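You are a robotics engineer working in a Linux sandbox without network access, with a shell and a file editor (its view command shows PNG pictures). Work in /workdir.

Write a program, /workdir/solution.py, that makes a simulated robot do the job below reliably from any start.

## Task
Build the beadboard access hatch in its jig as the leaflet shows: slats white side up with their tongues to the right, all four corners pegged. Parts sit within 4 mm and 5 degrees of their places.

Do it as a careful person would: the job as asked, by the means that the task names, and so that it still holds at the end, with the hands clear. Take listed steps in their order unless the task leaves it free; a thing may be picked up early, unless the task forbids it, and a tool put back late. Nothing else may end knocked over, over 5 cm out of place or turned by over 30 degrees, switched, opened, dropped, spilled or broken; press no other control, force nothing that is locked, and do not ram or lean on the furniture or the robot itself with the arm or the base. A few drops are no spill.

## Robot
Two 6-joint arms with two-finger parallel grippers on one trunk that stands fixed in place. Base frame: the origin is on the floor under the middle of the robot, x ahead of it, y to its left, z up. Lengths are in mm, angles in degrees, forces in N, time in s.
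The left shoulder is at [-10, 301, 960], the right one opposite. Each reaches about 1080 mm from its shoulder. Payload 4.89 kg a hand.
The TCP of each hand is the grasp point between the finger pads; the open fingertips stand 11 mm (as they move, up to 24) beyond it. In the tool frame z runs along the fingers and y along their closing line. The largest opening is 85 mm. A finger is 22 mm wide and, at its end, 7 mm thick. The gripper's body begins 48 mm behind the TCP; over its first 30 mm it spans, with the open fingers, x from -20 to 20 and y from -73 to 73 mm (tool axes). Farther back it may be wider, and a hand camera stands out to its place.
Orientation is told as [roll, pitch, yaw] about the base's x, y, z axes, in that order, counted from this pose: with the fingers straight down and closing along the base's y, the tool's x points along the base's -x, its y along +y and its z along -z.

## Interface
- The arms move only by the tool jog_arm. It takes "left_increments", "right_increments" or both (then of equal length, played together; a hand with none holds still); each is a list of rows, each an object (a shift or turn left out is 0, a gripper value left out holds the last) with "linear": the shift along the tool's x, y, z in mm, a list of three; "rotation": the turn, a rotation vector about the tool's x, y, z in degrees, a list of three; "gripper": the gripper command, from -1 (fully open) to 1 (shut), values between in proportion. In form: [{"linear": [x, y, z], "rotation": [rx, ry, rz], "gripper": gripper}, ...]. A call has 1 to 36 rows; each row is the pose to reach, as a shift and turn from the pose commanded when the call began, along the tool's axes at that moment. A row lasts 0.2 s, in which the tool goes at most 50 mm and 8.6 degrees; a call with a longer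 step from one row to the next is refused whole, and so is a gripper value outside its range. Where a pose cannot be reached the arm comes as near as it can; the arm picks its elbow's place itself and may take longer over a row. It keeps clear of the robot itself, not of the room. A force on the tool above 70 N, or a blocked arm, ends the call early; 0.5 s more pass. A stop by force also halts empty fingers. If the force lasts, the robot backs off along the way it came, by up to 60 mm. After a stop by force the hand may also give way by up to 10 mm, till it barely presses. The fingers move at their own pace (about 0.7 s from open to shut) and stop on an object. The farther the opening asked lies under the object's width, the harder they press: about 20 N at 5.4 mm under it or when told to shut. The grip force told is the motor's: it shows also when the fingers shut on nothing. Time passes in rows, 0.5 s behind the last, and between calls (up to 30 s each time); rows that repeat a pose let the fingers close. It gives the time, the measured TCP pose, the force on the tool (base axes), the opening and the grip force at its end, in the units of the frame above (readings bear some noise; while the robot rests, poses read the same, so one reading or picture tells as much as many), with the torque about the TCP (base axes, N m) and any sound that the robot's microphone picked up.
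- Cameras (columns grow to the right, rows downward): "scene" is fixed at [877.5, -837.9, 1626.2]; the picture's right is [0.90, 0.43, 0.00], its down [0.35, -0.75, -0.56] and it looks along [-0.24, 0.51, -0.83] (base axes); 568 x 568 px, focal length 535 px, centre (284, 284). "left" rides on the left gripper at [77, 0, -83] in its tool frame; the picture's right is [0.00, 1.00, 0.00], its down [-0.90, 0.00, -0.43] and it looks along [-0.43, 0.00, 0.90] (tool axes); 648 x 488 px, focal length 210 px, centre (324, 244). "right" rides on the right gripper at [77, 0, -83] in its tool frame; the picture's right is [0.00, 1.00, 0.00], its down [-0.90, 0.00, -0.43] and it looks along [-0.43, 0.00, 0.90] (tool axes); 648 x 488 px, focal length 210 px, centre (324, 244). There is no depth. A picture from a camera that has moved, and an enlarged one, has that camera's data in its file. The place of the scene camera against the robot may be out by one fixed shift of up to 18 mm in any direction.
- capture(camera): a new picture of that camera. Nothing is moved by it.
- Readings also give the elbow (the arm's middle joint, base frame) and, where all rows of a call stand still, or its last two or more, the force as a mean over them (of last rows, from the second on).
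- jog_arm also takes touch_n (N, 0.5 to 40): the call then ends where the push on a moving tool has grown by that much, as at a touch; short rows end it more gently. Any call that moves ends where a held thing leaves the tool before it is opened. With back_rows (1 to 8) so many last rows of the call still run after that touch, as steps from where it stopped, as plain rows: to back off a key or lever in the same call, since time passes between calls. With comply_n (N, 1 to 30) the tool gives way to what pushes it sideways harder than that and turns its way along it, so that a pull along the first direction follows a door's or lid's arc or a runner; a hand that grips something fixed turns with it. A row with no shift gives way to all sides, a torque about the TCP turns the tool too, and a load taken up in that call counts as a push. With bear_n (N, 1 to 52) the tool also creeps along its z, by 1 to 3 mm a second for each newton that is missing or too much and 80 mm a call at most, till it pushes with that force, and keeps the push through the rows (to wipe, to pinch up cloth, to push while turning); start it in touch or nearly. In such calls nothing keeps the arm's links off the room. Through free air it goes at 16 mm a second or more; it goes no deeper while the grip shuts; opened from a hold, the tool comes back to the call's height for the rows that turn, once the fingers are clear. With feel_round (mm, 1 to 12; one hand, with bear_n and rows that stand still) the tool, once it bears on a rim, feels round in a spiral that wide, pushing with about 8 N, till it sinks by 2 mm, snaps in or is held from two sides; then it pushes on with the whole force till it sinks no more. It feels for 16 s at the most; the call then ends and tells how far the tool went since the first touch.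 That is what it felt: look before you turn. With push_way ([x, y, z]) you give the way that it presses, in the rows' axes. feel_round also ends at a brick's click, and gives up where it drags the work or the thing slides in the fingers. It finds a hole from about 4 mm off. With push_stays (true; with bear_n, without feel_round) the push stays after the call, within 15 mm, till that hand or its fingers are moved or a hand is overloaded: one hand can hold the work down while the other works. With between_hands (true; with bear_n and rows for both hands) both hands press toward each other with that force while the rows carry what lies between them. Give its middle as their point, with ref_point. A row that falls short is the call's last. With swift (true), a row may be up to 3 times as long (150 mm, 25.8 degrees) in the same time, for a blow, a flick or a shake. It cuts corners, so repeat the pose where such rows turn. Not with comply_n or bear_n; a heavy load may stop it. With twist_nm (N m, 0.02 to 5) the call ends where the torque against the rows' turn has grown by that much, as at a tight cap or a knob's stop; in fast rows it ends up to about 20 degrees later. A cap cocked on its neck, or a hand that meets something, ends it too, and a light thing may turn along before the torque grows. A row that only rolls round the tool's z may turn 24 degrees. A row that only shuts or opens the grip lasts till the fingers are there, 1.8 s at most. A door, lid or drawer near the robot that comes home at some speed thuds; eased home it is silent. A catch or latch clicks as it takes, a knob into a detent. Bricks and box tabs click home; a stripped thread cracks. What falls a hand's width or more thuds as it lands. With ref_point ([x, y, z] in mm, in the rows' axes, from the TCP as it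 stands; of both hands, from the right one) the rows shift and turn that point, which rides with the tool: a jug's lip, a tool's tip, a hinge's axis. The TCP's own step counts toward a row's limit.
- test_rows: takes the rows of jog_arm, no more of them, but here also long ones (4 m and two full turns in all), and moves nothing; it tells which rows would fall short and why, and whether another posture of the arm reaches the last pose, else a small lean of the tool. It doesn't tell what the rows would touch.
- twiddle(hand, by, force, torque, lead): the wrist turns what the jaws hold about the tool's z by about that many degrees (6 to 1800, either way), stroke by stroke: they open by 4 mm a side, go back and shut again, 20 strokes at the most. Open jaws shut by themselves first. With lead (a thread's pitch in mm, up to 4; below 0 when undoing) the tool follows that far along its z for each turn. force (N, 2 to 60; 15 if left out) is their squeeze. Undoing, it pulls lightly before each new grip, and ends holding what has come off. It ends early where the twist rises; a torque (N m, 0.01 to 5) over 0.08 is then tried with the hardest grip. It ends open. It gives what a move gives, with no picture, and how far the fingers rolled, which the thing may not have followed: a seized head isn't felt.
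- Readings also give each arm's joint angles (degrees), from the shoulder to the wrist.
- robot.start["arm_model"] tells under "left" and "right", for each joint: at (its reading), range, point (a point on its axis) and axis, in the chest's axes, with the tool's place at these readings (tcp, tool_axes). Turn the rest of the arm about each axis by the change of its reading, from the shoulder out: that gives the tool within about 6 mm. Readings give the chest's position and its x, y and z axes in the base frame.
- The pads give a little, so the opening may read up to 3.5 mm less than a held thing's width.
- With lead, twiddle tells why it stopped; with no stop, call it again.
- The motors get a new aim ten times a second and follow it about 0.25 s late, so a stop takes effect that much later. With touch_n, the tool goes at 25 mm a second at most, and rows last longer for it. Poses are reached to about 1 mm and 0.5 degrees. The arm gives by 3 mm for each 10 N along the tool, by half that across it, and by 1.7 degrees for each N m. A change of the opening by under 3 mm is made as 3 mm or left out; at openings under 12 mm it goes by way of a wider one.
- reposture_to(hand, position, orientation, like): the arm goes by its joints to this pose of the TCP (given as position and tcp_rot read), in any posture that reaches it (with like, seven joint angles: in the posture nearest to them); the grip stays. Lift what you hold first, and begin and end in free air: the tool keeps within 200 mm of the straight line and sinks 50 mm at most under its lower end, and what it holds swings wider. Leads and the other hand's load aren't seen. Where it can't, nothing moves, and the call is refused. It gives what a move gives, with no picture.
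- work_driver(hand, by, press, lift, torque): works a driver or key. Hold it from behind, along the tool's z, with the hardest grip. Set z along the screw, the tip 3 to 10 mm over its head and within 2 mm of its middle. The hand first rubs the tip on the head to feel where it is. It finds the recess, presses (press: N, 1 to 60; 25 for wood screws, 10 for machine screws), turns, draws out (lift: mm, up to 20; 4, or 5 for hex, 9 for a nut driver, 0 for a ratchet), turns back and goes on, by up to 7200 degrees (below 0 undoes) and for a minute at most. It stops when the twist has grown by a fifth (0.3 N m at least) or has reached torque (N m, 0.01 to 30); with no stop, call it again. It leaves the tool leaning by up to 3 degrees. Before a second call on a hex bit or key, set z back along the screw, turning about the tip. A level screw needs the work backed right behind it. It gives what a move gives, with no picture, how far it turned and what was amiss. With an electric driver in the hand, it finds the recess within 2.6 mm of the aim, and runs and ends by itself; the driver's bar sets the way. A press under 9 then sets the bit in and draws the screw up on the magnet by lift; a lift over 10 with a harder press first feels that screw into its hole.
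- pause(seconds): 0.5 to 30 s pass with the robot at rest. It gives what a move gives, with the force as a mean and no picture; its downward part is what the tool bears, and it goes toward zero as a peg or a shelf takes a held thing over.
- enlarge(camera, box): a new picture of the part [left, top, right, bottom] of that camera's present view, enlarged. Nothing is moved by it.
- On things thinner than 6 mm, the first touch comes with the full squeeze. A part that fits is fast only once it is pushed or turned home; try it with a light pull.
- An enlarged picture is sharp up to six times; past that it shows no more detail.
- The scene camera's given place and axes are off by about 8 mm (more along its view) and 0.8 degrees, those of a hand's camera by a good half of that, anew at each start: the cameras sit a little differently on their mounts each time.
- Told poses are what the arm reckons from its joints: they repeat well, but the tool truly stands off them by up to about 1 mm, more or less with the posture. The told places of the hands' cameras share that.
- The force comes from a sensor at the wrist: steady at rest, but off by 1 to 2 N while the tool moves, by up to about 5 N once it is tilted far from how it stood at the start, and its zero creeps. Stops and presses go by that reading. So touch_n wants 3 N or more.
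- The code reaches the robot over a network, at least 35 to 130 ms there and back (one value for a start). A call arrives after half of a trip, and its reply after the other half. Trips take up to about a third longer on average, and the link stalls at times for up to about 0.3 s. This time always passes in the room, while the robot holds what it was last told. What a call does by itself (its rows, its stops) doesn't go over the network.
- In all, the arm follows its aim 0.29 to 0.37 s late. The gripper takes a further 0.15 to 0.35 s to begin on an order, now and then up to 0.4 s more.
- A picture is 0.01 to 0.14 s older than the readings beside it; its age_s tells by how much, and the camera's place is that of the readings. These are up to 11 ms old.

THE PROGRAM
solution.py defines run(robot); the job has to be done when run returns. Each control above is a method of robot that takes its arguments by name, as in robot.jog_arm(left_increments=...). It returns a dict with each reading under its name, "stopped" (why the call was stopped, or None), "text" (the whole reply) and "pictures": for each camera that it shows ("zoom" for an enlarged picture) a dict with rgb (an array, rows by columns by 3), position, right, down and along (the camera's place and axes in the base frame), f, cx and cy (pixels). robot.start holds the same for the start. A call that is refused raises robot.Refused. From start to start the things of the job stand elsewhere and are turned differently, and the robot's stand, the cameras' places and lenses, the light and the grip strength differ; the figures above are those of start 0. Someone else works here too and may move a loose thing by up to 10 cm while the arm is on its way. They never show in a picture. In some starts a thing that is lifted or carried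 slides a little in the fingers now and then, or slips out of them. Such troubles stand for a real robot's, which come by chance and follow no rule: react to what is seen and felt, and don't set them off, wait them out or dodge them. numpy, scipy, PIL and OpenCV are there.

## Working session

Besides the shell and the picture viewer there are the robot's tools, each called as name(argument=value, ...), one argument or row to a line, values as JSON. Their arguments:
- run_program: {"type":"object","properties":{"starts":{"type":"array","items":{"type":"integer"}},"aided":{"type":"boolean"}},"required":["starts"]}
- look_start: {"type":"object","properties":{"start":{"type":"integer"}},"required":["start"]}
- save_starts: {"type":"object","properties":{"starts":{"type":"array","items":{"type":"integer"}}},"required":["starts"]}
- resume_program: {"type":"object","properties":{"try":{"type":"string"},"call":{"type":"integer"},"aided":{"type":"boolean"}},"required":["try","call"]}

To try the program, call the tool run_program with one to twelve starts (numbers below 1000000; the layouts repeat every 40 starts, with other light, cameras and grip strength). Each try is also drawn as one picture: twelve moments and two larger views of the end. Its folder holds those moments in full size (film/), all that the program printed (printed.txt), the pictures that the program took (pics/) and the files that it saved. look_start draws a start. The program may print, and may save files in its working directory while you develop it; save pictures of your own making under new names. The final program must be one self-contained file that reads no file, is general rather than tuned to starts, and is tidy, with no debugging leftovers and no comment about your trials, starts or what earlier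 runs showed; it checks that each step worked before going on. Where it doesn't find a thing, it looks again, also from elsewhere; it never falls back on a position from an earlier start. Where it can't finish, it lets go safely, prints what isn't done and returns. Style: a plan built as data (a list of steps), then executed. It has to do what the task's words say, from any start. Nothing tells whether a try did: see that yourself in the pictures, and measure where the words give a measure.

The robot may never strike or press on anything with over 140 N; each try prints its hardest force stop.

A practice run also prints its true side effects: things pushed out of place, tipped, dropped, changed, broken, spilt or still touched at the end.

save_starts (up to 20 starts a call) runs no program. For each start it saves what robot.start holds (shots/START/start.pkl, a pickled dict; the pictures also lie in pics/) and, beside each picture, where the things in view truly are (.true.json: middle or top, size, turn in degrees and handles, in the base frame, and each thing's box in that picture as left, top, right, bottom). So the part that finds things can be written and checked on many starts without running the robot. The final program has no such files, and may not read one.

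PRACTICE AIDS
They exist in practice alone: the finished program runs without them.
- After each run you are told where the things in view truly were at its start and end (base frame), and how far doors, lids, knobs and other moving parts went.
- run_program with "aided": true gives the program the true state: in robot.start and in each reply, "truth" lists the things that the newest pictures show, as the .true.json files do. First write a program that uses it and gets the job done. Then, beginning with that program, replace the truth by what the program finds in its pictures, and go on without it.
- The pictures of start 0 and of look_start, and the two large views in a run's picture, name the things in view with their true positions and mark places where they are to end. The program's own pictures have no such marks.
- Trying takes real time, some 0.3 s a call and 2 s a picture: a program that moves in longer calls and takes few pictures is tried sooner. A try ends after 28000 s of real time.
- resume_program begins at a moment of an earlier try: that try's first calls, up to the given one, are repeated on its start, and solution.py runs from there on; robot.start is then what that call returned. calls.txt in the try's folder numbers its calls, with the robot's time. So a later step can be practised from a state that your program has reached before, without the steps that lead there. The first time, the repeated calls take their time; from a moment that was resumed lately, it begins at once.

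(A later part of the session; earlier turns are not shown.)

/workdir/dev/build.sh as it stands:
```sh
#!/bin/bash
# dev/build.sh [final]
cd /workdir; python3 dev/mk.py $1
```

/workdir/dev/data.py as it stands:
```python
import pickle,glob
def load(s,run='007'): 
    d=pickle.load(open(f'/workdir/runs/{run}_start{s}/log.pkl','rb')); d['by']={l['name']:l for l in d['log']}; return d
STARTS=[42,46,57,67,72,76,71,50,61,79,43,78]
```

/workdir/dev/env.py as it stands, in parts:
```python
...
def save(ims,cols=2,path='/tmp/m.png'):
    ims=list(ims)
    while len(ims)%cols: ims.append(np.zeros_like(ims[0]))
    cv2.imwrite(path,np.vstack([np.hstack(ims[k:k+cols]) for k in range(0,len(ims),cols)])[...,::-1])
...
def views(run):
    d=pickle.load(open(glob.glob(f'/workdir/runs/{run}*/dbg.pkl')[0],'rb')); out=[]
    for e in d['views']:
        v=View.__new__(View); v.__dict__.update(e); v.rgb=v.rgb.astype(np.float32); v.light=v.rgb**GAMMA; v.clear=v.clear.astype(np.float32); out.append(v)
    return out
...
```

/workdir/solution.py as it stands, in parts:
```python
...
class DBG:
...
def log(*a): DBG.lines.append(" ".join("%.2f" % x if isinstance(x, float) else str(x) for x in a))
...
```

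```bash
cd /workdir && for s in 300 303 308 309; do echo "#### $s"; sed -n '/== lean/,$p' runs/040_start$s/log.txt | grep "==\|hover\|grip\|TROUBLE\|met\|STOP\|drawing" | grep -v "leaned" | sed -E 's/hover ([a-zA-Z]+) \[[^]]*\]/hover \1/; s/(grip [0-9.]+ [0-9.]+).*/\1/' | cut -c1-130; done
```

```text
#### 300
== lean first slat 300 0 90
  hover slat z -1.5 slope 0.7 1.00 1.25 (0, 0, 9) [ 449.4  -154.22   -0.96    0.57    2.1   179.87]
  grip 47.20 36.00
  drawing 0 179.81 (0, -20) 4.50 [ 0.21  0.5  -0.1 ]
  hover slat z -3.8 slope 24.1 0.94 1.19 (0, 0, 9) [305.1  -18.36  -4.78  18.33  18.08  88.62]
  grip 43.30 35.20
  hover slat z -2.1 slope 0.2 1.00 1.25 (0, 0, 9) [ 452.31 -156.36   -2.2     0.7    -0.14   -0.18]
  grip 47.20 35.90
== lean first slat 307 0 -90
  hover slat z -5.5 slope 16.1 1.00 1.25 (0, 0, 9) [312.76   1.8   -6.08 -11.08  11.22 -89.33]
  grip 47.20 35.80
  hover slat z -2.2 slope 0.2 1.00 1.25 (0, 0, 9) [ 451.83 -156.06   -2.26    0.64    0.26   -0.73]
  grip 47.20 35.80
== lean first slat 301 -20 -85
  hover slat z -2.7 slope 19.3 1.00 1.25 (0, 0, 9) [301.78 -18.91  -3.63 -12.86  13.55 -86.09]
  grip 47.20 35.80
  hover slat z -2.3 slope 0.3 1.00 1.25 (0, 0, 9) [ 451.4  -155.16   -2.26    0.73   -0.6    -0.96]
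  grip 47.20 35.50
== lean first slat 309 0 92
  hover slat z -5.5 slope 19.9 0.99 1.24 (0, 0, 9) [311.52   1.4   -5.74  14.4   15.34  88.99]
  grip 47.60 36.10
  hover slat z -1.5 slope 0.2 0.99 1.24 (0, 0, 9) [ 450.19 -155.17   -1.96   -0.4    -2.54  179.06]
  grip 47.20 35.80
== lean first slat -24 0 90
  hover slat z -2.0 slope 0.7 1.00 1.25 (0, 0, 9) [ 449.77 -155.13   -2.01   -0.04   -2.45  178.91]
  grip 47.20 35.90
== lean first slat -28 0 -90
  hover slat z -2.1 slope 0.3 0.99 1.24 (0, 0, 9) [ 450.86 -155.65   -2.22    0.59   -0.09   -1.32]
  grip 47.20 36.10
== lean first slat 125 -58 0
  hover None z 7.3 slope 18.1 (0, 0, 9) [122.28 -50.14   7.3   14.85  10.41  -0.91]
  TROUBLE the slat is not where it was seen [126.6  -54.02  79.78] 59.20
  hover slat z -1.6 slope 0.4 1.00 1.25 (0, 0, 9) [ 449.38  -78.56    0.09   -1.6     1.47 -179.68]
  grip 47.20 36.50
== lean first slat 125 -54 180
  hover slat z -1.8 slope 0.4 0.99 1.24 (0, 0, 9) [450.38 -77.81  -1.9    0.68  -4.15 179.83]
  grip 47.20 36.00
== back
== lean right stile 301 0 90
  hover stile z -12.2 slope 0.2 1.00 1.25 (0, 0, 9) [-184.25  -79.96  -10.88    0.94    1.66  179.83]
  grip 45.20 35.80
  hover stile z -3.8 slope 21.6 1.00 1.25 (0, 0, 9) [304.15  -0.16  -4.22  16.23  15.15  89.14]
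  grip 50.40 36.10
  hover stile z -12.1 slope 0.2 1.00 1.25 (0, 0, 9) [-184.35  -90.51  -11.77    0.99   -0.01   -0.01]
  grip 44.80 36.00
== lean right stile -24 0 -90
  hover stile z 11.3 slope 89.0 1.00 1.02 (0, 0, 9) [-62.28   0.24  10.57  69.82  70.76  68.48]
  grip 23.90 35.50
  hover stile z -12.2 slope 0.1 1.00 1.25 (0, 0, 9) [-183.46  -99.51  -12.12    0.47    0.44    0.47]
  grip 44.80 35.80
== back
#### 303
== lean first slat 300 0 90
  hover slat z -2.3 slope 0.8 1.00 1.25 (0, 0, 9) [ 448.99 -156.17   -0.85    0.8     2.5   179.79]
  grip 47.30 41.50
  drawing 0 179.87 (0, -80) 3.79 [ 1.2  -0.22  1.4 ]
  hover slat z -4.7 slope 19.9 0.96 1.21 (0, 0, 9) [308.89 -75.14  -4.2   14.04  12.41  89.76]
  STOP stopped in row 3 (right hand): the force on the tool passed its limit at 70 N (the readings are from after the stop); the c
  grip 43.20 28.10
  TROUBLE the fingers did not get the slat [319.2  -75.14  42.01] 56.70
  hover slat z -5.1 slope 19.6 1.00 1.25 (0, 0, 9) [309.84 -75.22  -4.69  13.77  12.54  89.62]
  grip 47.60 42.10
  hover slat z -2.4 slope 1.1 1.00 1.25 (0, 0, 9) [ 449.75 -157.91   -2.14    0.38   -0.16    0.26]
  grip 47.30 42.00
== lean first slat 307 0 -90
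  hover slat z -4.3 slope 19.7 1.00 1.25 (0, 0, 9) [304.74   1.05  -6.63 -10.09  12.22 -89.4 ]
  grip 47.60 41.90
  hover slat z -2.0 slope 0.6 1.00 1.25 (0, 0, 9) [ 449.99 -158.41   -2.23    0.32    4.21 -179.51]
  grip 47.30 42.10
== lean first slat 301 -20 -85
  hover slat z -3.9 slope 19.3 1.00 1.25 (0, 0, 9) [304.4  -16.85  -5.24 -11.48  12.88 -88.32]
  grip 47.60 41.70
  hover slat z -2.5 slope 0.4 1.00 1.25 (0, 0, 9) [ 451.09 -156.5    -2.61    0.45    0.56    0.92]
  grip 47.30 41.30
== lean first slat 309 0 92
  drawing 0 0.36 (0, -40) 1.55 [ 0.28 -0.57  0.8 ]
  hover slat z -5.3 slope 19.4 1.00 1.25 (0, 0, 9) [310.56 -38.32  -5.76  13.89  13.69  88.87]
  grip 47.30 41.50
  hover slat z -2.5 slope 0.4 1.00 1.25 (0, 0, 9) [ 451.92 -157.11   -2.48    2.03    0.47    1.29]
  grip 47.30 41.60
== lean first slat -24 0 90
  hover slat z -2.4 slope 0.4 1.00 1.25 (0, 0, 9) [ 452.18 -157.3    -2.68    1.96    0.38    1.27]
  grip 47.30 41.80
== lean first slat -28 0 -90
  hover slat z -2.0 slope 0.7 1.00 1.25 (0, 0, 9) [ 452.32 -156.46   -2.     -0.73    5.04 -178.46]
  grip 47.30 41.70
== lean first slat 125 -58 0
  hover slat z 16.7 slope 23.8 1.00 1.25 (0, 0, 9) [123.63 -52.01  17.34 -22.15   1.09   0.18]
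  grip 47.60 41.50
  hover slat z -2.0 slope 0.3 1.00 1.25 (0, 0, 9) [ 452.19 -154.93   -2.52    1.71   -0.79    1.38]
  grip 47.30 41.60
== lean first slat 125 -54 180
  hover slat z 17.3 slope 33.5 0.87 1.12 (0, 0, 9) [124.51 -57.25  18.29  -0.61  50.85 172.59]
  grip 43.20 33.00
  hover slat z -2.3 slope 0.5 1.00 1.25 (0, 0, 9) [ 452.54 -153.61   -2.08    0.68    4.6  -178.53]
  grip 47.30 41.60
== back
== lean right stile 301 0 90
  hover stile z -11.8 slope 0.1 1.00 1.25 (0, 0, 9) [-199.2   -77.51  -11.41    0.43    1.88  177.72]
  grip 44.70 42.00
  hover stile z -3.9 slope 20.9 0.99 1.24 (0, 0, 9) [305.19   0.15  -4.39  15.09  14.39  89.19]
  grip 50.70 41.90
  hover stile z -11.9 slope 0.2 1.00 1.25 (0, 0, 9) [-199.51  -78.59  -11.8    -0.4    -0.99  178.13]
  grip 45.20 42.40
== lean right stile -24 0 -90
  hover stile z 10.0 slope 0.3 0.97 1.22 (0, 0, 9) [-24.11   0.81  10.06   0.01  -0.31 -89.79]
  grip 45.20 41.40
== back
#### 308
== lean first slat 300 0 90
  hover slat z -1.6 slope 7.6 0.98 1.23 (0, 0, 9) [ 393.05 -173.22   -0.23   -6.35    1.69  178.61]
  grip 47.20 22.10
  hover None z -3.6 slope 25.9 (0, 0, 9) [301.9    1.55  -3.61  20.09  20.53  88.25]
  TROUBLE the slat is not where it was seen [310.61   1.49  70.06] 59.00
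  drawing 0 176.81 (0, -20) -10.38 [-0.71  0.28  2.  ]
  hover slat z -1.6 slope 0.4 1.00 1.25 (0, 0, 9) [449.55 -76.58  -0.69   0.1    0.38 179.82]
  grip 47.20 22.10
== lean first slat 307 0 -90
  hover slat z -0.9 slope 3.1 1.00 1.25 (0, 30, 9) [307.01  -0.35  -1.02  -0.93   0.47 -90.01]
  grip 47.20 21.90
== lean first slat 301 -20 -85
  hover slat z -2.3 slope 0.3 1.00 1.25 (0, 0, 9) [451.87 -75.5   -1.79   1.67  -0.06   0.03]
  grip 47.20 22.10
== lean first slat 309 0 92
  hover slat z -0.4 slope 3.7 0.85 1.10 (0, -15, 5) [309.06   1.02  -1.16   1.26   0.77  91.75]
  grip 47.50 22.50
== lean first slat -24 0 90
  hover slat z -2.3 slope 0.1 1.00 1.25 (0, 0, 9) [454.37 -76.12  -1.98   1.86   0.07   0.25]
  grip 47.20 21.60
== lean first slat -28 0 -90
  hover slat z -2.1 slope 0.4 1.00 1.25 (0, 0, 9) [ 452.94  -77.4    -1.25   -0.08    5.32 -179.78]
  grip 47.20 21.70
== lean first slat 125 -58 0
  hover slat z 17.7 slope 25.4 0.87 1.12 (0, 0, 9) [124.89 -52.96  17.47 -22.94   0.34   0.09]
  grip 47.50 21.90
  hover slat z -2.1 slope 1.2 1.00 1.25 (0, 0, 9) [454.22 -76.99  -2.27   2.45  -0.94  -0.81]
  grip 47.20 22.10
== lean first slat 125 -54 180
  hover slat z 17.1 slope 33.2 0.82 1.07 (0, 30, 9) [ 123.12  -55.81   18.59   -3.12  -48.87 -172.8 ]
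  grip 43.20 21.70
  hover slat z -2.1 slope 0.4 1.00 1.25 (0, 0, 9) [453.79 -75.46  -1.01  -1.41  -5.68 179.07]
  grip 47.20 22.00
== back
== lean right stile 301 0 90
  hover stile z -11.5 slope 0.6 1.00 1.25 (0, 0, 9) [-210.95  -87.23  -11.8     0.17    2.    177.29]
  grip 44.60 21.30
  hover stile z -0.2 slope 5.4 0.96 1.21 (0, 0, 9) [298.68   0.53   1.37   7.1    8.31  89.25]
  grip 45.70 21.00
== lean right stile -24 0 -90
  hover stile z 11.4 slope 89.0 1.00 1.04 (0, 0, 9) [-63.89   1.05  11.18  70.53  70.18  68.86]
  grip 24.10 21.70
  hover stile z -11.9 slope 0.3 1.00 1.25 (0, 0, 9) [-211.11  -91.82  -11.38    1.15    0.19   -2.47]
  grip 44.60 21.70
== back
#### 309
== lean first slat 300 0 90
  hover slat z -2.2 slope 0.7 1.00 1.25 (0, 0, 9) [ 449.71 -154.36   -0.66    0.5     3.03  179.75]
  grip 47.10 40.70
  drawing 0 179.65 (0, -80) 2.72 [0.28 0.14 0.8 ]
  hover slat z -5.0 slope 21.2 0.92 1.17 (0, 0, 9) [305.9  -78.48  -4.1   12.79  13.44  89.04]
  grip 47.10 41.30
  hover slat z -3.1 slope 0.4 1.00 1.25 (0, 0, 9) [ 450.75 -154.02   -2.54   -0.11    2.82 -179.75]
  grip 47.10 40.60
== lean first slat 307 0 -90
  hover slat z -4.7 slope 17.5 1.00 1.25 (0, 0, 9) [308.28   0.03  -5.65 -10.95  11.76 -89.63]
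  grip 47.10 41.20
  TROUBLE the hand was stopped on its way: stopped in row 8 (right hand): the held thing left the tool; the commanded pose is now 
  hover slat z 0.1 slope 0.2 1.00 1.25 (0, 0, 9) [292.49 -18.81  -0.05   0.52  -0.74 -57.11]
  grip 47.10 40.80
== lean first slat 301 -20 -85
  hover slat z -3.4 slope 19.2 1.00 1.25 (0, 0, 9) [304.01 -19.11  -3.39 -13.61  13.15 -87.78]
  grip 47.10 41.00
  hover slat z -2.2 slope 0.4 1.00 1.25 (0, 0, 9) [ 451.34 -154.09   -1.98    1.86    0.01    0.64]
  grip 47.10 40.90
== lean first slat 309 0 92
  drawing 0 1.06 (0, -40) 1.86 [-0.57 -0.42  0.6 ]
  hover slat z -5.5 slope 18.2 0.98 1.23 (0, 0, 9) [309.63 -38.56  -4.94  12.78  12.55  90.02]
  grip 47.70 41.20
  hover slat z -2.1 slope 0.9 1.00 1.25 (0, 0, 9) [ 453.64 -176.57   -0.52   -0.33   -1.39 -166.9 ]
  grip 47.10 41.20
== lean first slat -24 0 90
  hover slat z -2.1 slope 0.7 1.00 1.25 (0, 0, 9) [ 456.53 -177.11   -2.75    0.32    0.48   13.31]
  grip 47.10 40.90
  TROUBLE the hand was stopped on its way: stopped in row 4 (right hand): the held thing left the tool; the commanded pose is now 
  hover slat z -2.3 slope 0.5 1.00 1.25 (0, 0, 9) [ 456.26 -177.04   -2.54    0.31    0.68   15.37]
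  grip 47.10 40.60
== lean first slat -28 0 -90
  hover slat z -2.1 slope 0.3 1.00 1.25 (0, 0, 9) [ 455.87 -177.5    -2.34   -1.01    1.75 -164.43]
  grip 47.10 41.00
== lean first slat 125 -58 0
  hover slat z 16.7 slope 24.8 0.98 1.23 (0, 0, 9) [125.44 -50.18   8.76 -15.32   0.26   0.13]
  hover slat z 16.7 slope 25.2 0.97 1.22 (0, 0, 9) [122.85 -50.88  16.67 -24.75   0.21   0.  ]
  grip 47.10 40.70
  hover slat z -1.9 slope 0.6 1.00 1.25 (0, 0, 9) [ 456.53 -176.8    -2.93    0.25    0.63   15.48]
  grip 47.10 40.70
== lean first slat 125 -54 180
  hover None z -11.6 slope 0.7 (0, 0, 9) [-194.44 -114.01  -11.59   -0.97   -0.32  173.93]
  TROUBLE the slat is not where it was seen [-194.85 -114.63   64.01] 59.10
  hover slat z 15.9 slope 27.6 0.94 1.19 (0, 0, 9) [ 126.67  -50.44   17.22   -2.92  -42.86 -174.37]
  grip 42.90 39.90
  hover slat z -2.3 slope 0.6 1.00 1.25 (0, 0, 9) [ 455.61 -174.4    -2.61   -0.57    2.06 -164.46]
  grip 47.10 40.70
== back
== lean right stile 301 0 90
  hover stile z -12.0 slope 0.3 1.00 1.25 (0, 0, 9) [-220.61 -107.76  -11.43    0.93    1.56  173.73]
  grip 44.70 40.60
  hover stile z -4.3 slope 21.1 1.00 1.25 (0, 0, 9) [305.43   0.16  -4.29  14.76  14.7   89.13]
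  grip 50.40 40.70
  hover stile z -12.2 slope 0.3 1.00 1.25 (0, 0, 9) [-219.64  -96.74  -11.88   -0.32   -1.63  173.66]
  grip 44.70 40.30
== lean right stile -24 0 -90
  hover stile z 10.3 slope 0.3 0.98 1.23 (0, -30, 9) [-24.24  -4.25   8.81   6.21   7.4  -90.45]
  hover stile z 10.1 slope 0.1 0.97 1.22 (0, 0, 9) [-23.82   0.13  10.26   0.     0.   -89.99]
  grip 44.70 40.90
== back
```

```bash
cd /workdir && grep -v shows runs/040_start303/log.txt | grep -B6 -A8 "STOP" | cut -c1-250; echo; grep -B14 -A12 "hover None" runs/040_start308/log.txt | cut -c1-200; echo;  grep -v shows runs/040_start300/log.txt | grep -B6 -A8 "hover None" | cut -c1-200
```

```text
    pressed 3.49 [ 0.49 -0.22  2.4 ]
    drawn [ -0.21 -79.99   3.09] [0.51 1.62 3.3 ] None
   [pic 26]
  seen [('slat', 450.0, -3.0, -1.0, 180, 0), ('slat', 449.0, -80.0, -1.0, 180, 1), ('slat', 309.0, -75.0, -4.0, 90, 17), ('slat', 449.0, 73.0, -0.0, -180, 1)]
   [pic 27]
  hover slat [ 0.34  0.96 -0.78  3.09  1.33 -0.36] z -4.7 slope 19.9 0.96 1.21 (0, 0, 9) [308.89 -75.14  -4.2   14.04  12.41  89.76]
  STOP stopped in row 3 (right hand): the force on the tool passed its limit at 70 N (the readings are from after the stop); the commanded pose is now the measured one [313.68 -74.96  19.31]
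  grip 43.20 28.10 [ 0.3  -0.24  1.9 ] [ 0.32  0.52 -2.51  0.1  -0.22  0.13]
  TROUBLE the fingers did not get the slat [319.2  -75.14  42.01] 56.70
   [pic 28]
  seen [('slat', 450.0, -3.0, -1.0, 180, 0), ('slat', 449.0, -80.0, -1.0, 180, 1), ('slat', 449.0, 74.0, -1.0, -180, 2), ('slat', 310.0, -75.0, -5.0, 90, 17)]
   [pic 29]
  hover slat [ 0.11  0.43 -0.57  2.87  0.99 -0.49] z -5.1 slope 19.6 1.00 1.25 (0, 0, 9) [309.84 -75.22  -4.69  13.77  12.54  89.62]
  grip 47.60 42.10 [ 0.31 -0.02  0.43] [-0.1  -0.02  0.46 -0.09 -0.1   0.12]
  put down [ 449.3  -157.84    0.14] 0.41

    shows slat 0.99 1.00 2.41 2.01 0.88
    shows slat 0.36 0.55 1.41 1.44 0.59
    shows slat 0.63 1.00 0.81 0.49 0.35
    shows slat 0.43 0.73 0.33 0.35 0.28
    shows slat 0.76 1.00 3.20 1.91 0.99
    shows slat 0.66 1.00 3.05 2.20 0.95
    shows slat 0.65 1.00 2.12 2.00 0.89
    shows slat 0.77 1.00 2.09 2.26 0.98
    shows slat 0.76 1.00 2.33 0.99 0.98
    shows slat 0.81 0.81 2.39 0.95 0.96
    shows slat 0.77 1.00 1.73 0.98 0.97
  seen [('slat', 449.0, -0.0, -1.0, -180, 1), ('slat', 302.0, 2.0, -4.0, 90, 26), ('slat', 449.0, -77.0, -1.0, 180, 1), ('slat', 449.0, 76.0, -1.0, -180, 1)]
   [pic 27]
    shows slat 0.02 1.00 0.48 0.59 0.31
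  hover None [ 0.  0.  0.  0.  0. -0.] z -3.6 slope 25.9 (0, 0, 9) [301.9    1.55  -3.61  20.09  20.53  88.25]
  TROUBLE the slat is not where it was seen [310.61   1.49  70.06] 59.00
   [pic 28]
    shows slat 1.00 1.00 2.89 2.50 0.96
    shows slat 1.00 1.00 2.74 1.99 0.99
    shows slat 0.92 1.00 3.12 2.00 0.98
    shows slat 0.99 1.00 2.37 2.03 0.88
    shows slat 0.15 1.00 0.99 0.43 0.36
    shows slat 0.54 0.83 1.16 0.46 0.45
    shows slat 0.12 1.00 0.93 1.10 0.48
    shows slat 0.90 1.00 2.89 2.51 0.96
    shows slat 0.88 1.00 3.27 2.00 0.99
    shows slat 0.93 1.00 2.74 1.99 0.99

  seen [('slat', 449.0, 75.0, -1.0, -179, 1), ('slat', 450.0, -2.0, -1.0, -180, 1), ('slat', 449.0, -78.0, 0.0, -180, 2)]
   [pic 55]
  seen [('slat', 449.0, 76.0, -1.0, 180, 1), ('slat', 449.0, -0.0, -1.0, 180, 1), ('slat', 449.0, -77.0, -1.0, 180, 1)]
   [pic 56]
  seen [('slat', 122.0, -50.0, 7.0, -1, 18)]
   [pic 57]
  hover None [-0. -0.  0. -0.  0. -0.] z 7.3 slope 18.1 (0, 0, 9) [122.28 -50.14   7.3   14.85  10.41  -0.91]
  TROUBLE the slat is not where it was seen [126.6  -54.02  79.78] 59.20
   [pic 58]
  seen [('slat', 447.0, -78.0, -0.0, -180, 1), ('slat', 446.0, -3.0, 1.0, -180, 2), ('slat', 461.0, 79.0, -12.0, 179, 3)]
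   [pic 59]
  seen [('slat', 448.0, -2.0, -0.0, -180, 1), ('slat', 449.0, -78.0, -1.0, -180, 1), ('slat', 434.0, 67.0, 12.0, -180, 1)]
   [pic 60]
  seen [('slat', 449.0, -1.0, -0.0, -180, 1), ('slat', 449.0, -77.0, 0.0, 180, 1), ('slat', 449.0, 75.0, -0.0, -180, 2)]
   [pic 61]
```

```bash
cd /workdir/dev; python3 -c "
from env import *
V=views('040_start308'); W=views('040_start300'); X=views('040_start303')
save([v.rgb.astype(np.uint8) for v in (V[26],V[27],V[28],W[56],W[57],X[27])],3)"
```

```text
(no output)
```

View /tmp/m.png

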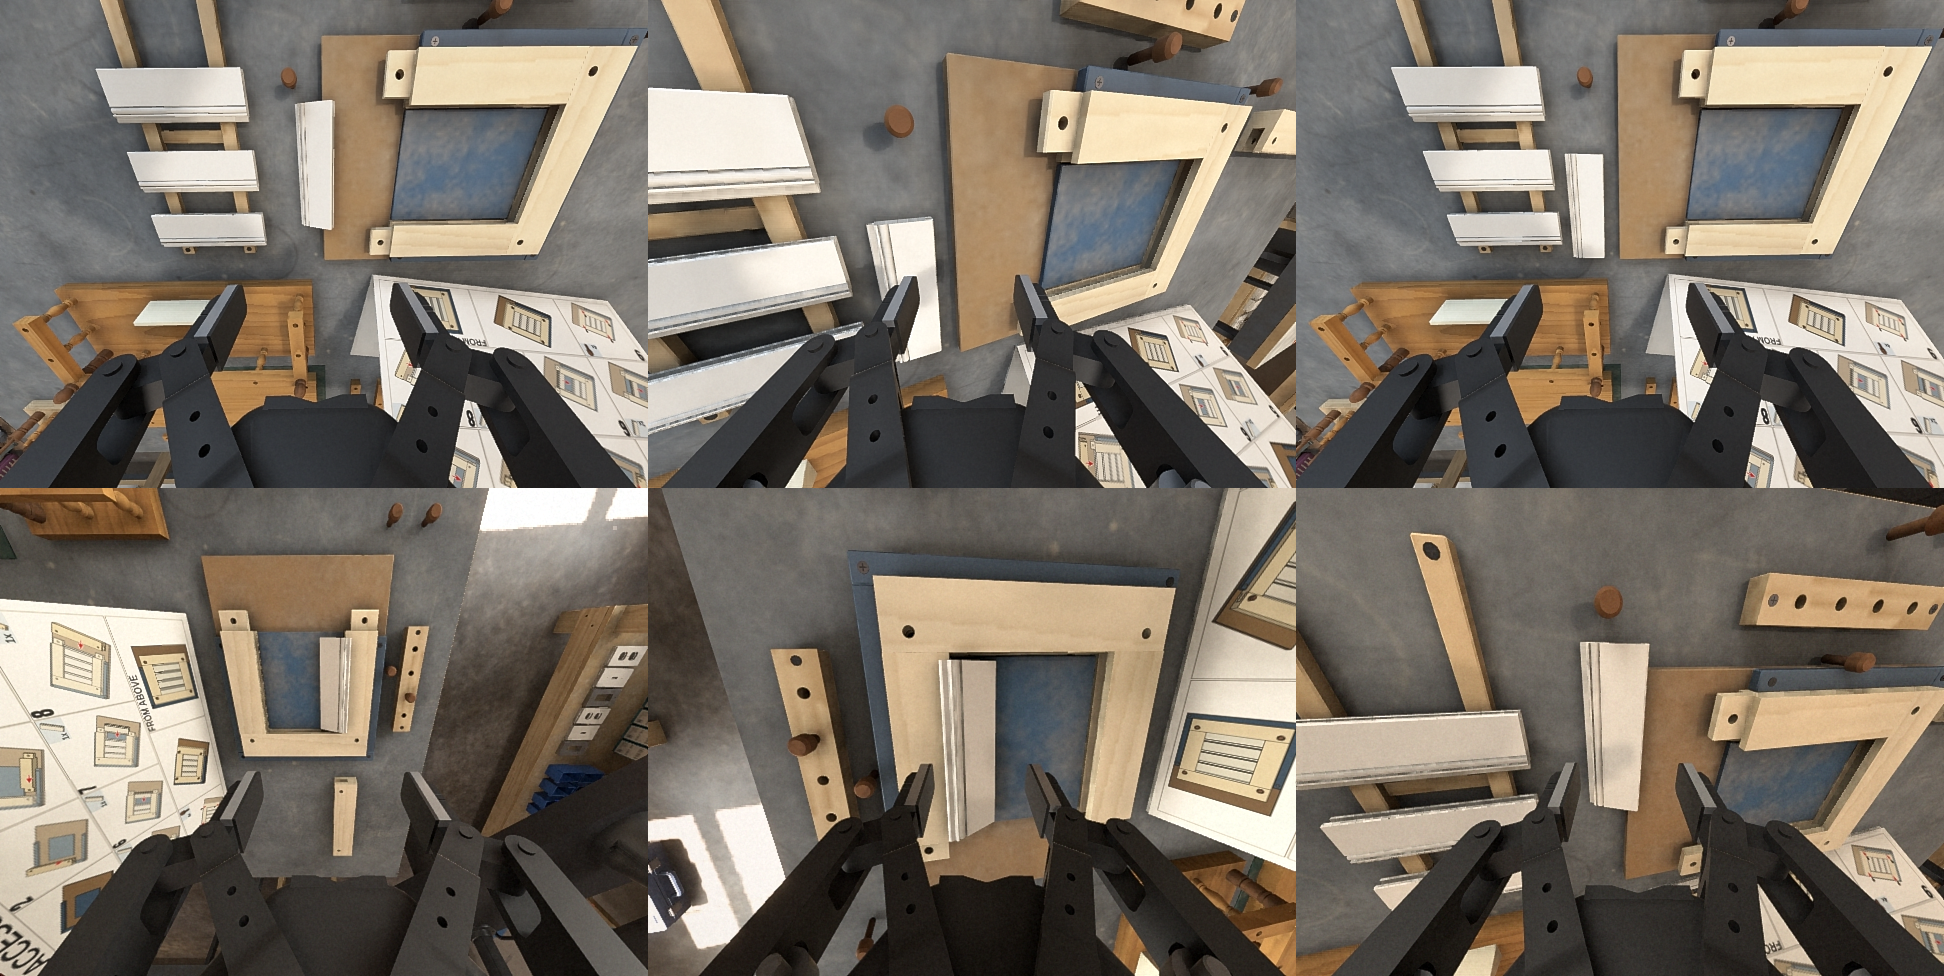

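```bash
cd /workdir && rm -rf /tmp/src_041 && cp -r src /tmp/src_041 && dev/build.sh inject
```

```text
1962 lines
```

run_program(
  starts=[2,305,243,310,311,312],
  aided=true,
)

```text
start 2: the program ran to its end; ended at 852 s after 374 calls; force stops 0; side effects: none; picture: runs/041_start2/film.png
truly, at the start (base frame, mm): grooved stile middle [407.0, -55.0, 752.0], turned 42.0 degrees; tenoned rail middle [565.0, 37.0, 752.0], turned -44.0 degrees; grooved stile middle [481.0, -14.0, 752.0], turned 45.0 degrees; tenoned rail middle [590.0, 136.0, 752.0], turned 143.0 degrees; beadboard slat middle [783.0, -458.0, 751.0], turned 38.0 degrees; button peg middle [595.0, -247.0, 762.0], turned -45.0 degrees; beadboard slat middle [931.0, -447.0, 755.0], turned 45.0 degrees; button peg middle [634.0, -255.0, 757.0], turned 71.0 degrees; beadboard slat middle [986.0, -393.0, 755.0], turned 45.0 degrees; button peg middle [537.0, -253.0, 757.0], turned 14.0 degrees; beadboard slat middle [1077.0, -303.0, 751.0], turned 44.0 degrees; button peg middle [583.0, -297.0, 757.0], turned -33.0 degrees; leaflet middle [865.0, 75.0, 873.0], turned -45.0 degrees
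truly, at the end (base frame, mm): grooved stile middle [684.0, -90.0, 764.0], turned -45.0 degrees; tenoned rail middle [694.0, -224.0, 764.0], turned -45.0 degrees; grooved stile middle [829.0, -234.0, 764.0], turned 135.0 degrees; tenoned rail middle [819.0, -100.0, 764.0], turned 135.0 degrees; beadboard slat middle [711.0, -117.0, 764.0], turned -45.0 degrees; button peg middle [595.0, -247.0, 762.0], turned -45.0 degrees; beadboard slat middle [741.0, -147.0, 764.0], turned -45.0 degrees; button peg middle [634.0, -255.0, 757.0], turned 71.0 degrees; beadboard slat middle [771.0, -176.0, 764.0], turned -45.0 degrees; button peg middle [537.0, -253.0, 757.0], turned 14.0 degrees; beadboard slat middle [800.0, -207.0, 764.0], turned -45.0 degrees; button peg middle [583.0, -297.0, 757.0], turned -33.0 degrees; leaflet middle [865.0, 75.0, 873.0], turned -45.0 degrees; finished sample shelf middle [1209.0, -261.0, 792.0], turned 135.0 degrees
Trouble with 'lay the left stile into the jig': injected drop
Trouble with 'slide the near rail into the left stile': injected drop
Trouble with 'slide the far rail into the left stile': injected drop
Trouble with 'slide the first slat into the grooves': injected drop
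Trouble with 'slide the first slat into the grooves': the slat is not where it was seen
Trouble with 'slide the second slat into the grooves': injected drop
Trouble with 'slide the third slat into the grooves': injected drop
Trouble with 'slide the fourth slat into the grooves': injected drop
Trouble with 'slide the right stile onto the tenons': injected drop

start 305: the program ran to its end; ended at 963 s after 405 calls; force stops 0; side effects: none; picture: runs/041_start305/film.png
truly, at the start (base frame, mm): grooved stile middle [480.0, 2.0, 752.0], turned -146.0 degrees; tenoned rail middle [604.0, 115.0, 752.0], turned -50.0 degrees; grooved stile middle [539.0, 75.0, 752.0], turned 43.0 degrees; tenoned rail middle [650.0, 179.0, 752.0], turned -41.0 degrees; beadboard slat middle [913.0, -393.0, 755.0], turned 46.0 degrees; button peg middle [697.0, -160.0, 757.0], turned 180.0 degrees; beadboard slat middle [967.0, -341.0, 755.0], turned 45.0 degrees; button peg middle [564.0, -135.0, 757.0], turned 63.0 degrees; beadboard slat middle [1021.0, -287.0, 755.0], turned 45.0 degrees; button peg middle [669.0, -217.0, 757.0], turned -55.0 degrees; beadboard slat middle [1076.0, -233.0, 755.0], turned 45.0 degrees; button peg middle [792.0, -256.0, 757.0], turned 41.0 degrees; leaflet middle [938.0, 163.0, 873.0], turned -37.0 degrees
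truly, at the end (base frame, mm): grooved stile middle [719.0, 16.0, 764.0], turned -45.0 degrees; tenoned rail middle [729.0, -119.0, 764.0], turned -45.0 degrees; grooved stile middle [864.0, -128.0, 764.0], turned 135.0 degrees; tenoned rail middle [854.0, 6.0, 764.0], turned 135.0 degrees; beadboard slat middle [746.0, -11.0, 764.0], turned -45.0 degrees; button peg middle [697.0, -160.0, 757.0], turned 180.0 degrees; beadboard slat middle [776.0, -41.0, 764.0], turned -45.0 degrees; button peg middle [564.0, -135.0, 757.0], turned 63.0 degrees; beadboard slat middle [806.0, -71.0, 764.0], turned -45.0 degrees; button peg middle [669.0, -217.0, 757.0], turned -55.0 degrees; beadboard slat middle [836.0, -100.0, 764.0], turned -45.0 degrees; button peg middle [792.0, -256.0, 757.0], turned 41.0 degrees; leaflet middle [938.0, 163.0, 873.0], turned -37.0 degrees; finished sample shelf middle [1245.0, -156.0, 792.0], turned 135.0 degrees
Trouble with 'lay the left stile into the jig': the fingers did not get down round the stile
Trouble with 'lay the left stile into the jig': injected drop
Trouble with 'slide the near rail into the left stile': injected drop
Trouble with 'slide the far rail into the left stile': injected drop
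Trouble with 'slide the first slat into the grooves': injected drop
Trouble with 'slide the second slat into the grooves': injected drop
Trouble with 'slide the third slat into the grooves': the hand was stopped on its way: stopped in row 4 (right hand): the held thing left the tool; the commanded pose is now the measured one
Trouble with 'slide the third slat into the grooves': injected drop
Trouble with 'slide the fourth slat into the grooves': the hand was stopped on its way: stopped in row 4 (right hand): the held thing left the tool; the commanded pose is now the measured one
Trouble with 'slide the fourth slat into the grooves': injected drop
Trouble with 'slide the right stile onto the tenons': injected drop

start 243: the program ran to its end; ended at 992 s after 402 calls; force stops 0; side effects: none; picture: runs/041_start243/film.png
truly, at the start (base frame, mm): grooved stile middle [389.0, 27.0, 752.0], turned -137.0 degrees; tenoned rail middle [558.0, 114.0, 752.0], turned -43.0 degrees; grooved stile middle [535.0, -20.0, 752.0], turned 43.0 degrees; tenoned rail middle [634.0, 189.0, 752.0], turned -45.0 degrees; beadboard slat middle [857.0, -425.0, 753.0], turned 40.0 degrees; button peg middle [565.0, -177.0, 757.0], turned 142.0 degrees; beadboard slat middle [967.0, -412.0, 755.0], turned 45.0 degrees; button peg middle [656.0, -237.0, 762.0], turned -45.0 degrees; beadboard slat middle [1021.0, -357.0, 755.0], turned 45.0 degrees; button peg middle [757.0, -369.0, 757.0], turned 39.0 degrees; beadboard slat middle [1076.0, -303.0, 755.0], turned 45.0 degrees; button peg middle [786.0, -327.0, 757.0], turned -127.0 degrees; leaflet middle [911.0, 161.0, 873.0], turned -53.0 degrees
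truly, at the end (base frame, mm): grooved stile middle [719.0, -55.0, 764.0], turned -45.0 degrees; tenoned rail middle [729.0, -189.0, 764.0], turned -45.0 degrees; grooved stile middle [864.0, -200.0, 764.0], turned 135.0 degrees; tenoned rail middle [854.0, -65.0, 764.0], turned 135.0 degrees; beadboard slat middle [747.0, -81.0, 764.0], turned -45.0 degrees; button peg middle [565.0, -177.0, 757.0], turned 142.0 degrees; beadboard slat middle [777.0, -111.0, 764.0], turned -45.0 degrees; button peg middle [656.0, -237.0, 762.0], turned -45.0 degrees; beadboard slat middle [806.0, -142.0, 764.0], turned -45.0 degrees; button peg middle [757.0, -369.0, 757.0], turned 39.0 degrees; beadboard slat middle [837.0, -171.0, 764.0], turned -45.0 degrees; button peg middle [786.0, -327.0, 757.0], turned -127.0 degrees; leaflet middle [911.0, 161.0, 873.0], turned -53.0 degrees; finished sample shelf middle [1245.0, -226.0, 792.0], turned 135.0 degrees
Trouble with 'lay the left stile into the jig': the hand was stopped on its way: stopped in row 4 (right hand): the held thing left the tool; the commanded pose is now the measured one
Trouble with 'lay the left stile into the jig': injected drop
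Trouble with 'lay the left stile into the jig': the board was stopped over the jig
Trouble with 'lay the left stile into the jig': the left stile is in its grooves already
Trouble with 'slide the near rail into the left stile': injected drop
Trouble with 'slide the far rail into the left stile': injected drop
Trouble with 'slide the first slat into the grooves': injected drop
Trouble with 'slide the second slat into the grooves': injected drop
Trouble with 'slide the third slat into the grooves': injected drop
Trouble with 'slide the fourth slat into the grooves': injected drop
Trouble with 'slide the right stile onto the tenons': injected drop

start 310: the program ran to its end; ended at 933 s after 383 calls; force stops 0; side effects: none; picture: runs/041_start310/film.png
truly, at the start (base frame, mm): grooved stile middle [448.0, -116.0, 752.0], turned 47.0 degrees; tenoned rail middle [505.0, 57.0, 752.0], turned -39.0 degrees; grooved stile middle [474.0, -26.0, 752.0], turned 40.0 degrees; tenoned rail middle [528.0, 182.0, 752.0], turned -53.0 degrees; beadboard slat middle [877.0, -502.0, 755.0], turned 45.0 degrees; button peg middle [594.0, -192.0, 757.0], turned -93.0 degrees; beadboard slat middle [931.0, -447.0, 755.0], turned 45.0 degrees; button peg middle [744.0, -340.0, 757.0], turned -123.0 degrees; beadboard slat middle [986.0, -393.0, 755.0], turned 45.0 degrees; button peg middle [613.0, -302.0, 757.0], turned 8.0 degrees; beadboard slat middle [1040.0, -339.0, 755.0], turned 45.0 degrees; button peg middle [706.0, -351.0, 757.0], turned 11.0 degrees; leaflet middle [913.0, 71.0, 873.0], turned -56.0 degrees
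truly, at the end (base frame, mm): grooved stile middle [684.0, -90.0, 764.0], turned -45.0 degrees; tenoned rail middle [694.0, -225.0, 764.0], turned -45.0 degrees; grooved stile middle [829.0, -235.0, 764.0], turned 135.0 degrees; tenoned rail middle [819.0, -100.0, 764.0], turned 135.0 degrees; beadboard slat middle [711.0, -117.0, 764.0], turned -45.0 degrees; button peg middle [594.0, -192.0, 757.0], turned -93.0 degrees; beadboard slat middle [741.0, -147.0, 764.0], turned -45.0 degrees; button peg middle [744.0, -340.0, 757.0], turned -123.0 degrees; beadboard slat middle [771.0, -177.0, 764.0], turned -45.0 degrees; button peg middle [613.0, -302.0, 757.0], turned 8.0 degrees; beadboard slat middle [801.0, -207.0, 764.0], turned -45.0 degrees; button peg middle [706.0, -351.0, 757.0], turned 11.0 degrees; leaflet middle [913.0, 71.0, 873.0], turned -56.0 degrees; finished sample shelf middle [1209.0, -262.0, 792.0], turned 135.0 degrees
Trouble with 'lay the left stile into the jig': injected drop
Trouble with 'lay the left stile into the jig': the left stile is in its grooves already
Trouble with 'slide the near rail into the left stile': injected drop
Trouble with 'slide the far rail into the left stile': injected drop
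Trouble with 'slide the first slat into the grooves': injected drop
Trouble with 'slide the second slat into the grooves': injected drop
Trouble with 'slide the third slat into the grooves': injected drop
Trouble with 'slide the fourth slat into the grooves': injected drop
Trouble with 'slide the right stile onto the tenons': injected drop

start 311: the program ran to its end; ended at 840 s after 395 calls; force stops 0; side effects: none; picture: runs/041_start311/film.png
truly, at the start (base frame, mm): grooved stile middle [464.0, -260.0, 752.0], turned 56.0 degrees; tenoned rail middle [548.0, -86.0, 752.0], turned -38.0 degrees; grooved stile middle [504.0, -172.0, 752.0], turned 47.0 degrees; tenoned rail middle [643.0, -40.0, 752.0], turned 137.0 degrees; beadboard slat middle [877.0, -643.0, 755.0], turned 45.0 degrees; button peg middle [611.0, -366.0, 757.0], turned -115.0 degrees; beadboard slat middle [931.0, -588.0, 755.0], turned 47.0 degrees; button peg middle [690.0, -426.0, 757.0], turned -134.0 degrees; beadboard slat middle [986.0, -534.0, 755.0], turned 45.0 degrees; button peg middle [824.0, -488.0, 757.0], turned 154.0 degrees; beadboard slat middle [997.0, -435.0, 754.0], turned 53.0 degrees; button peg middle [717.0, -467.0, 757.0], turned 151.0 degrees; leaflet middle [880.0, -15.0, 873.0], turned -46.0 degrees
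truly, at the end (base frame, mm): grooved stile middle [684.0, -231.0, 764.0], turned -45.0 degrees; tenoned rail middle [694.0, -366.0, 764.0], turned -45.0 degrees; grooved stile middle [829.0, -376.0, 764.0], turned 135.0 degrees; tenoned rail middle [819.0, -241.0, 764.0], turned 135.0 degrees; beadboard slat middle [712.0, -258.0, 764.0], turned -45.0 degrees; button peg middle [611.0, -366.0, 757.0], turned -115.0 degrees; beadboard slat middle [741.0, -288.0, 764.0], turned -45.0 degrees; button peg middle [690.0, -426.0, 757.0], turned -134.0 degrees; beadboard slat middle [771.0, -318.0, 764.0], turned -45.0 degrees; button peg middle [663.0, -523.0, 746.0], turned 127.0 degrees; beadboard slat middle [802.0, -347.0, 764.0], turned -45.0 degrees; button peg middle [717.0, -467.0, 757.0], turned 151.0 degrees; leaflet middle [880.0, -15.0, 873.0], turned -46.0 degrees; finished sample shelf middle [1209.0, -403.0, 792.0], turned 135.0 degrees
Trouble with 'lay the left stile into the jig': injected drop
Trouble with 'slide the near rail into the left stile': injected drop
Trouble with 'slide the far rail into the left stile': injected drop
Trouble with 'slide the first slat into the grooves': injected drop
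Trouble with 'slide the first slat into the grooves': the fingers did not get down round the slat
Trouble with 'slide the first slat into the grooves': the fingers did not get down round the slat
Trouble with 'slide the second slat into the grooves': injected drop
Trouble with 'slide the third slat into the grooves': injected drop
Trouble with 'slide the fourth slat into the grooves': injected drop
Trouble with 'slide the right stile onto the tenons': injected drop

start 312: the program ran to its end; ended at 787 s after 360 calls; force stops 0; side effects: none; picture: runs/041_start312/film.png
truly, at the start (base frame, mm): grooved stile middle [370.0, -27.0, 752.0], turned 37.0 degrees; tenoned rail middle [538.0, 60.0, 752.0], turned 125.0 degrees; grooved stile middle [486.0, -34.0, 752.0], turned 44.0 degrees; tenoned rail middle [563.0, 160.0, 752.0], turned 136.0 degrees; beadboard slat middle [877.0, -502.0, 755.0], turned 45.0 degrees; button peg middle [595.0, -247.0, 762.0], turned -45.0 degrees; beadboard slat middle [931.0, -447.0, 755.0], turned 45.0 degrees; button peg middle [615.0, -218.0, 757.0], turned 109.0 degrees; beadboard slat middle [986.0, -393.0, 755.0], turned 45.0 degrees; button peg middle [710.0, -334.0, 756.0], turned 172.0 degrees; beadboard slat middle [1040.0, -338.0, 755.0], turned 45.0 degrees; button peg middle [537.0, -232.0, 757.0], turned 41.0 degrees; leaflet middle [856.0, 116.0, 873.0], turned -51.0 degrees
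truly, at the end (base frame, mm): grooved stile middle [684.0, -90.0, 764.0], turned -45.0 degrees; tenoned rail middle [694.0, -224.0, 764.0], turned -45.0 degrees; grooved stile middle [829.0, -235.0, 764.0], turned 135.0 degrees; tenoned rail middle [819.0, -100.0, 764.0], turned 135.0 degrees; beadboard slat middle [711.0, -116.0, 764.0], turned -45.0 degrees; button peg middle [595.0, -247.0, 762.0], turned -45.0 degrees; beadboard slat middle [742.0, -146.0, 764.0], turned -45.0 degrees; button peg middle [615.0, -218.0, 757.0], turned 109.0 degrees; beadboard slat middle [771.0, -176.0, 764.0], turned -45.0 degrees; button peg middle [710.0, -334.0, 756.0], turned 172.0 degrees; beadboard slat middle [801.0, -206.0, 764.0], turned -45.0 degrees; button peg middle [537.0, -232.0, 757.0], turned 41.0 degrees; leaflet middle [856.0, 116.0, 873.0], turned -51.0 degrees; finished sample shelf middle [1209.0, -261.0, 792.0], turned 135.0 degrees
Trouble with 'lay the left stile into the jig': injected drop
Trouble with 'slide the near rail into the left stile': injected drop
Trouble with 'slide the far rail into the left stile': injected drop
Trouble with 'slide the first slat into the grooves': injected drop
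Trouble with 'slide the second slat into the grooves': injected drop
Trouble with 'slide the third slat into the grooves': injected drop
Trouble with 'slide the fourth slat into the grooves': injected drop
Trouble with 'slide the right stile onto the tenons': injected drop
```

```bash
cd /workdir && dev/build.sh final && python3 dev/lint.py && python3 -m py_compile solution.py && cp solution.py /tmp/final_042.py && grep -c "log(\"\|DBG\|INJ" solution.py; diff /tmp/final_035.py solution.py; md5sum solution.py
```

```text
1834 lines
unused in anywhere {'y'}
unused def run
unused in facing {'reach'}
longest line 129 over 130: 0
0
901c901,904
<     """The tool's pose for a grip across a board: the closing line level, the fingertips at its grip height."""
---
>     """The tool's pose for a grip across a board, with the fingertips at its grip height.
> 
>     The closing line is level, unless the board leans so far that it would roll up between level fingers.
>     """
903,905c906,911
<     tips = shape.grip_height - height / 2 - width / 2 * abs(np.sin(np.radians(roll(pose))))
<     middle = pose @ shift(z=height / 2) @ turn(x=-roll(pose))
<     return middle @ hand_at(grip.along, 0, (9.0 if on_edge(pose) else tips) + tip_length(shape.width(pose)), grip.yaw)
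---
>     slack = np.degrees(np.arctan2(height, width)) - 6
>     tilt = 0.0 if on_edge(pose) else np.sign(roll(pose)) * np.clip(abs(roll(pose)) - slack, 0, 25)
>     rest = roll(pose) - tilt
>     lowest = -height / 2 - width / 2 * abs(np.sin(np.radians(rest)))
>     tips = 9.0 if on_edge(pose) else lowest + max(shape.grip_height, 12 * abs(np.tan(np.radians(tilt))))
>     return pose @ shift(z=height / 2) @ turn(x=-rest) @ hand_at(grip.along, 0, tips + tip_length(shape.width(pose)), grip.yaw)
1455c1461
<             poses = [place @ turn(x=roll(hand.carried))]
---
>             poses = [place @ turn(x=roll(FINGERS_DOWN @ hand.held))]
3e96c84a0a69fa346890db09b8567a78  solution.py
```

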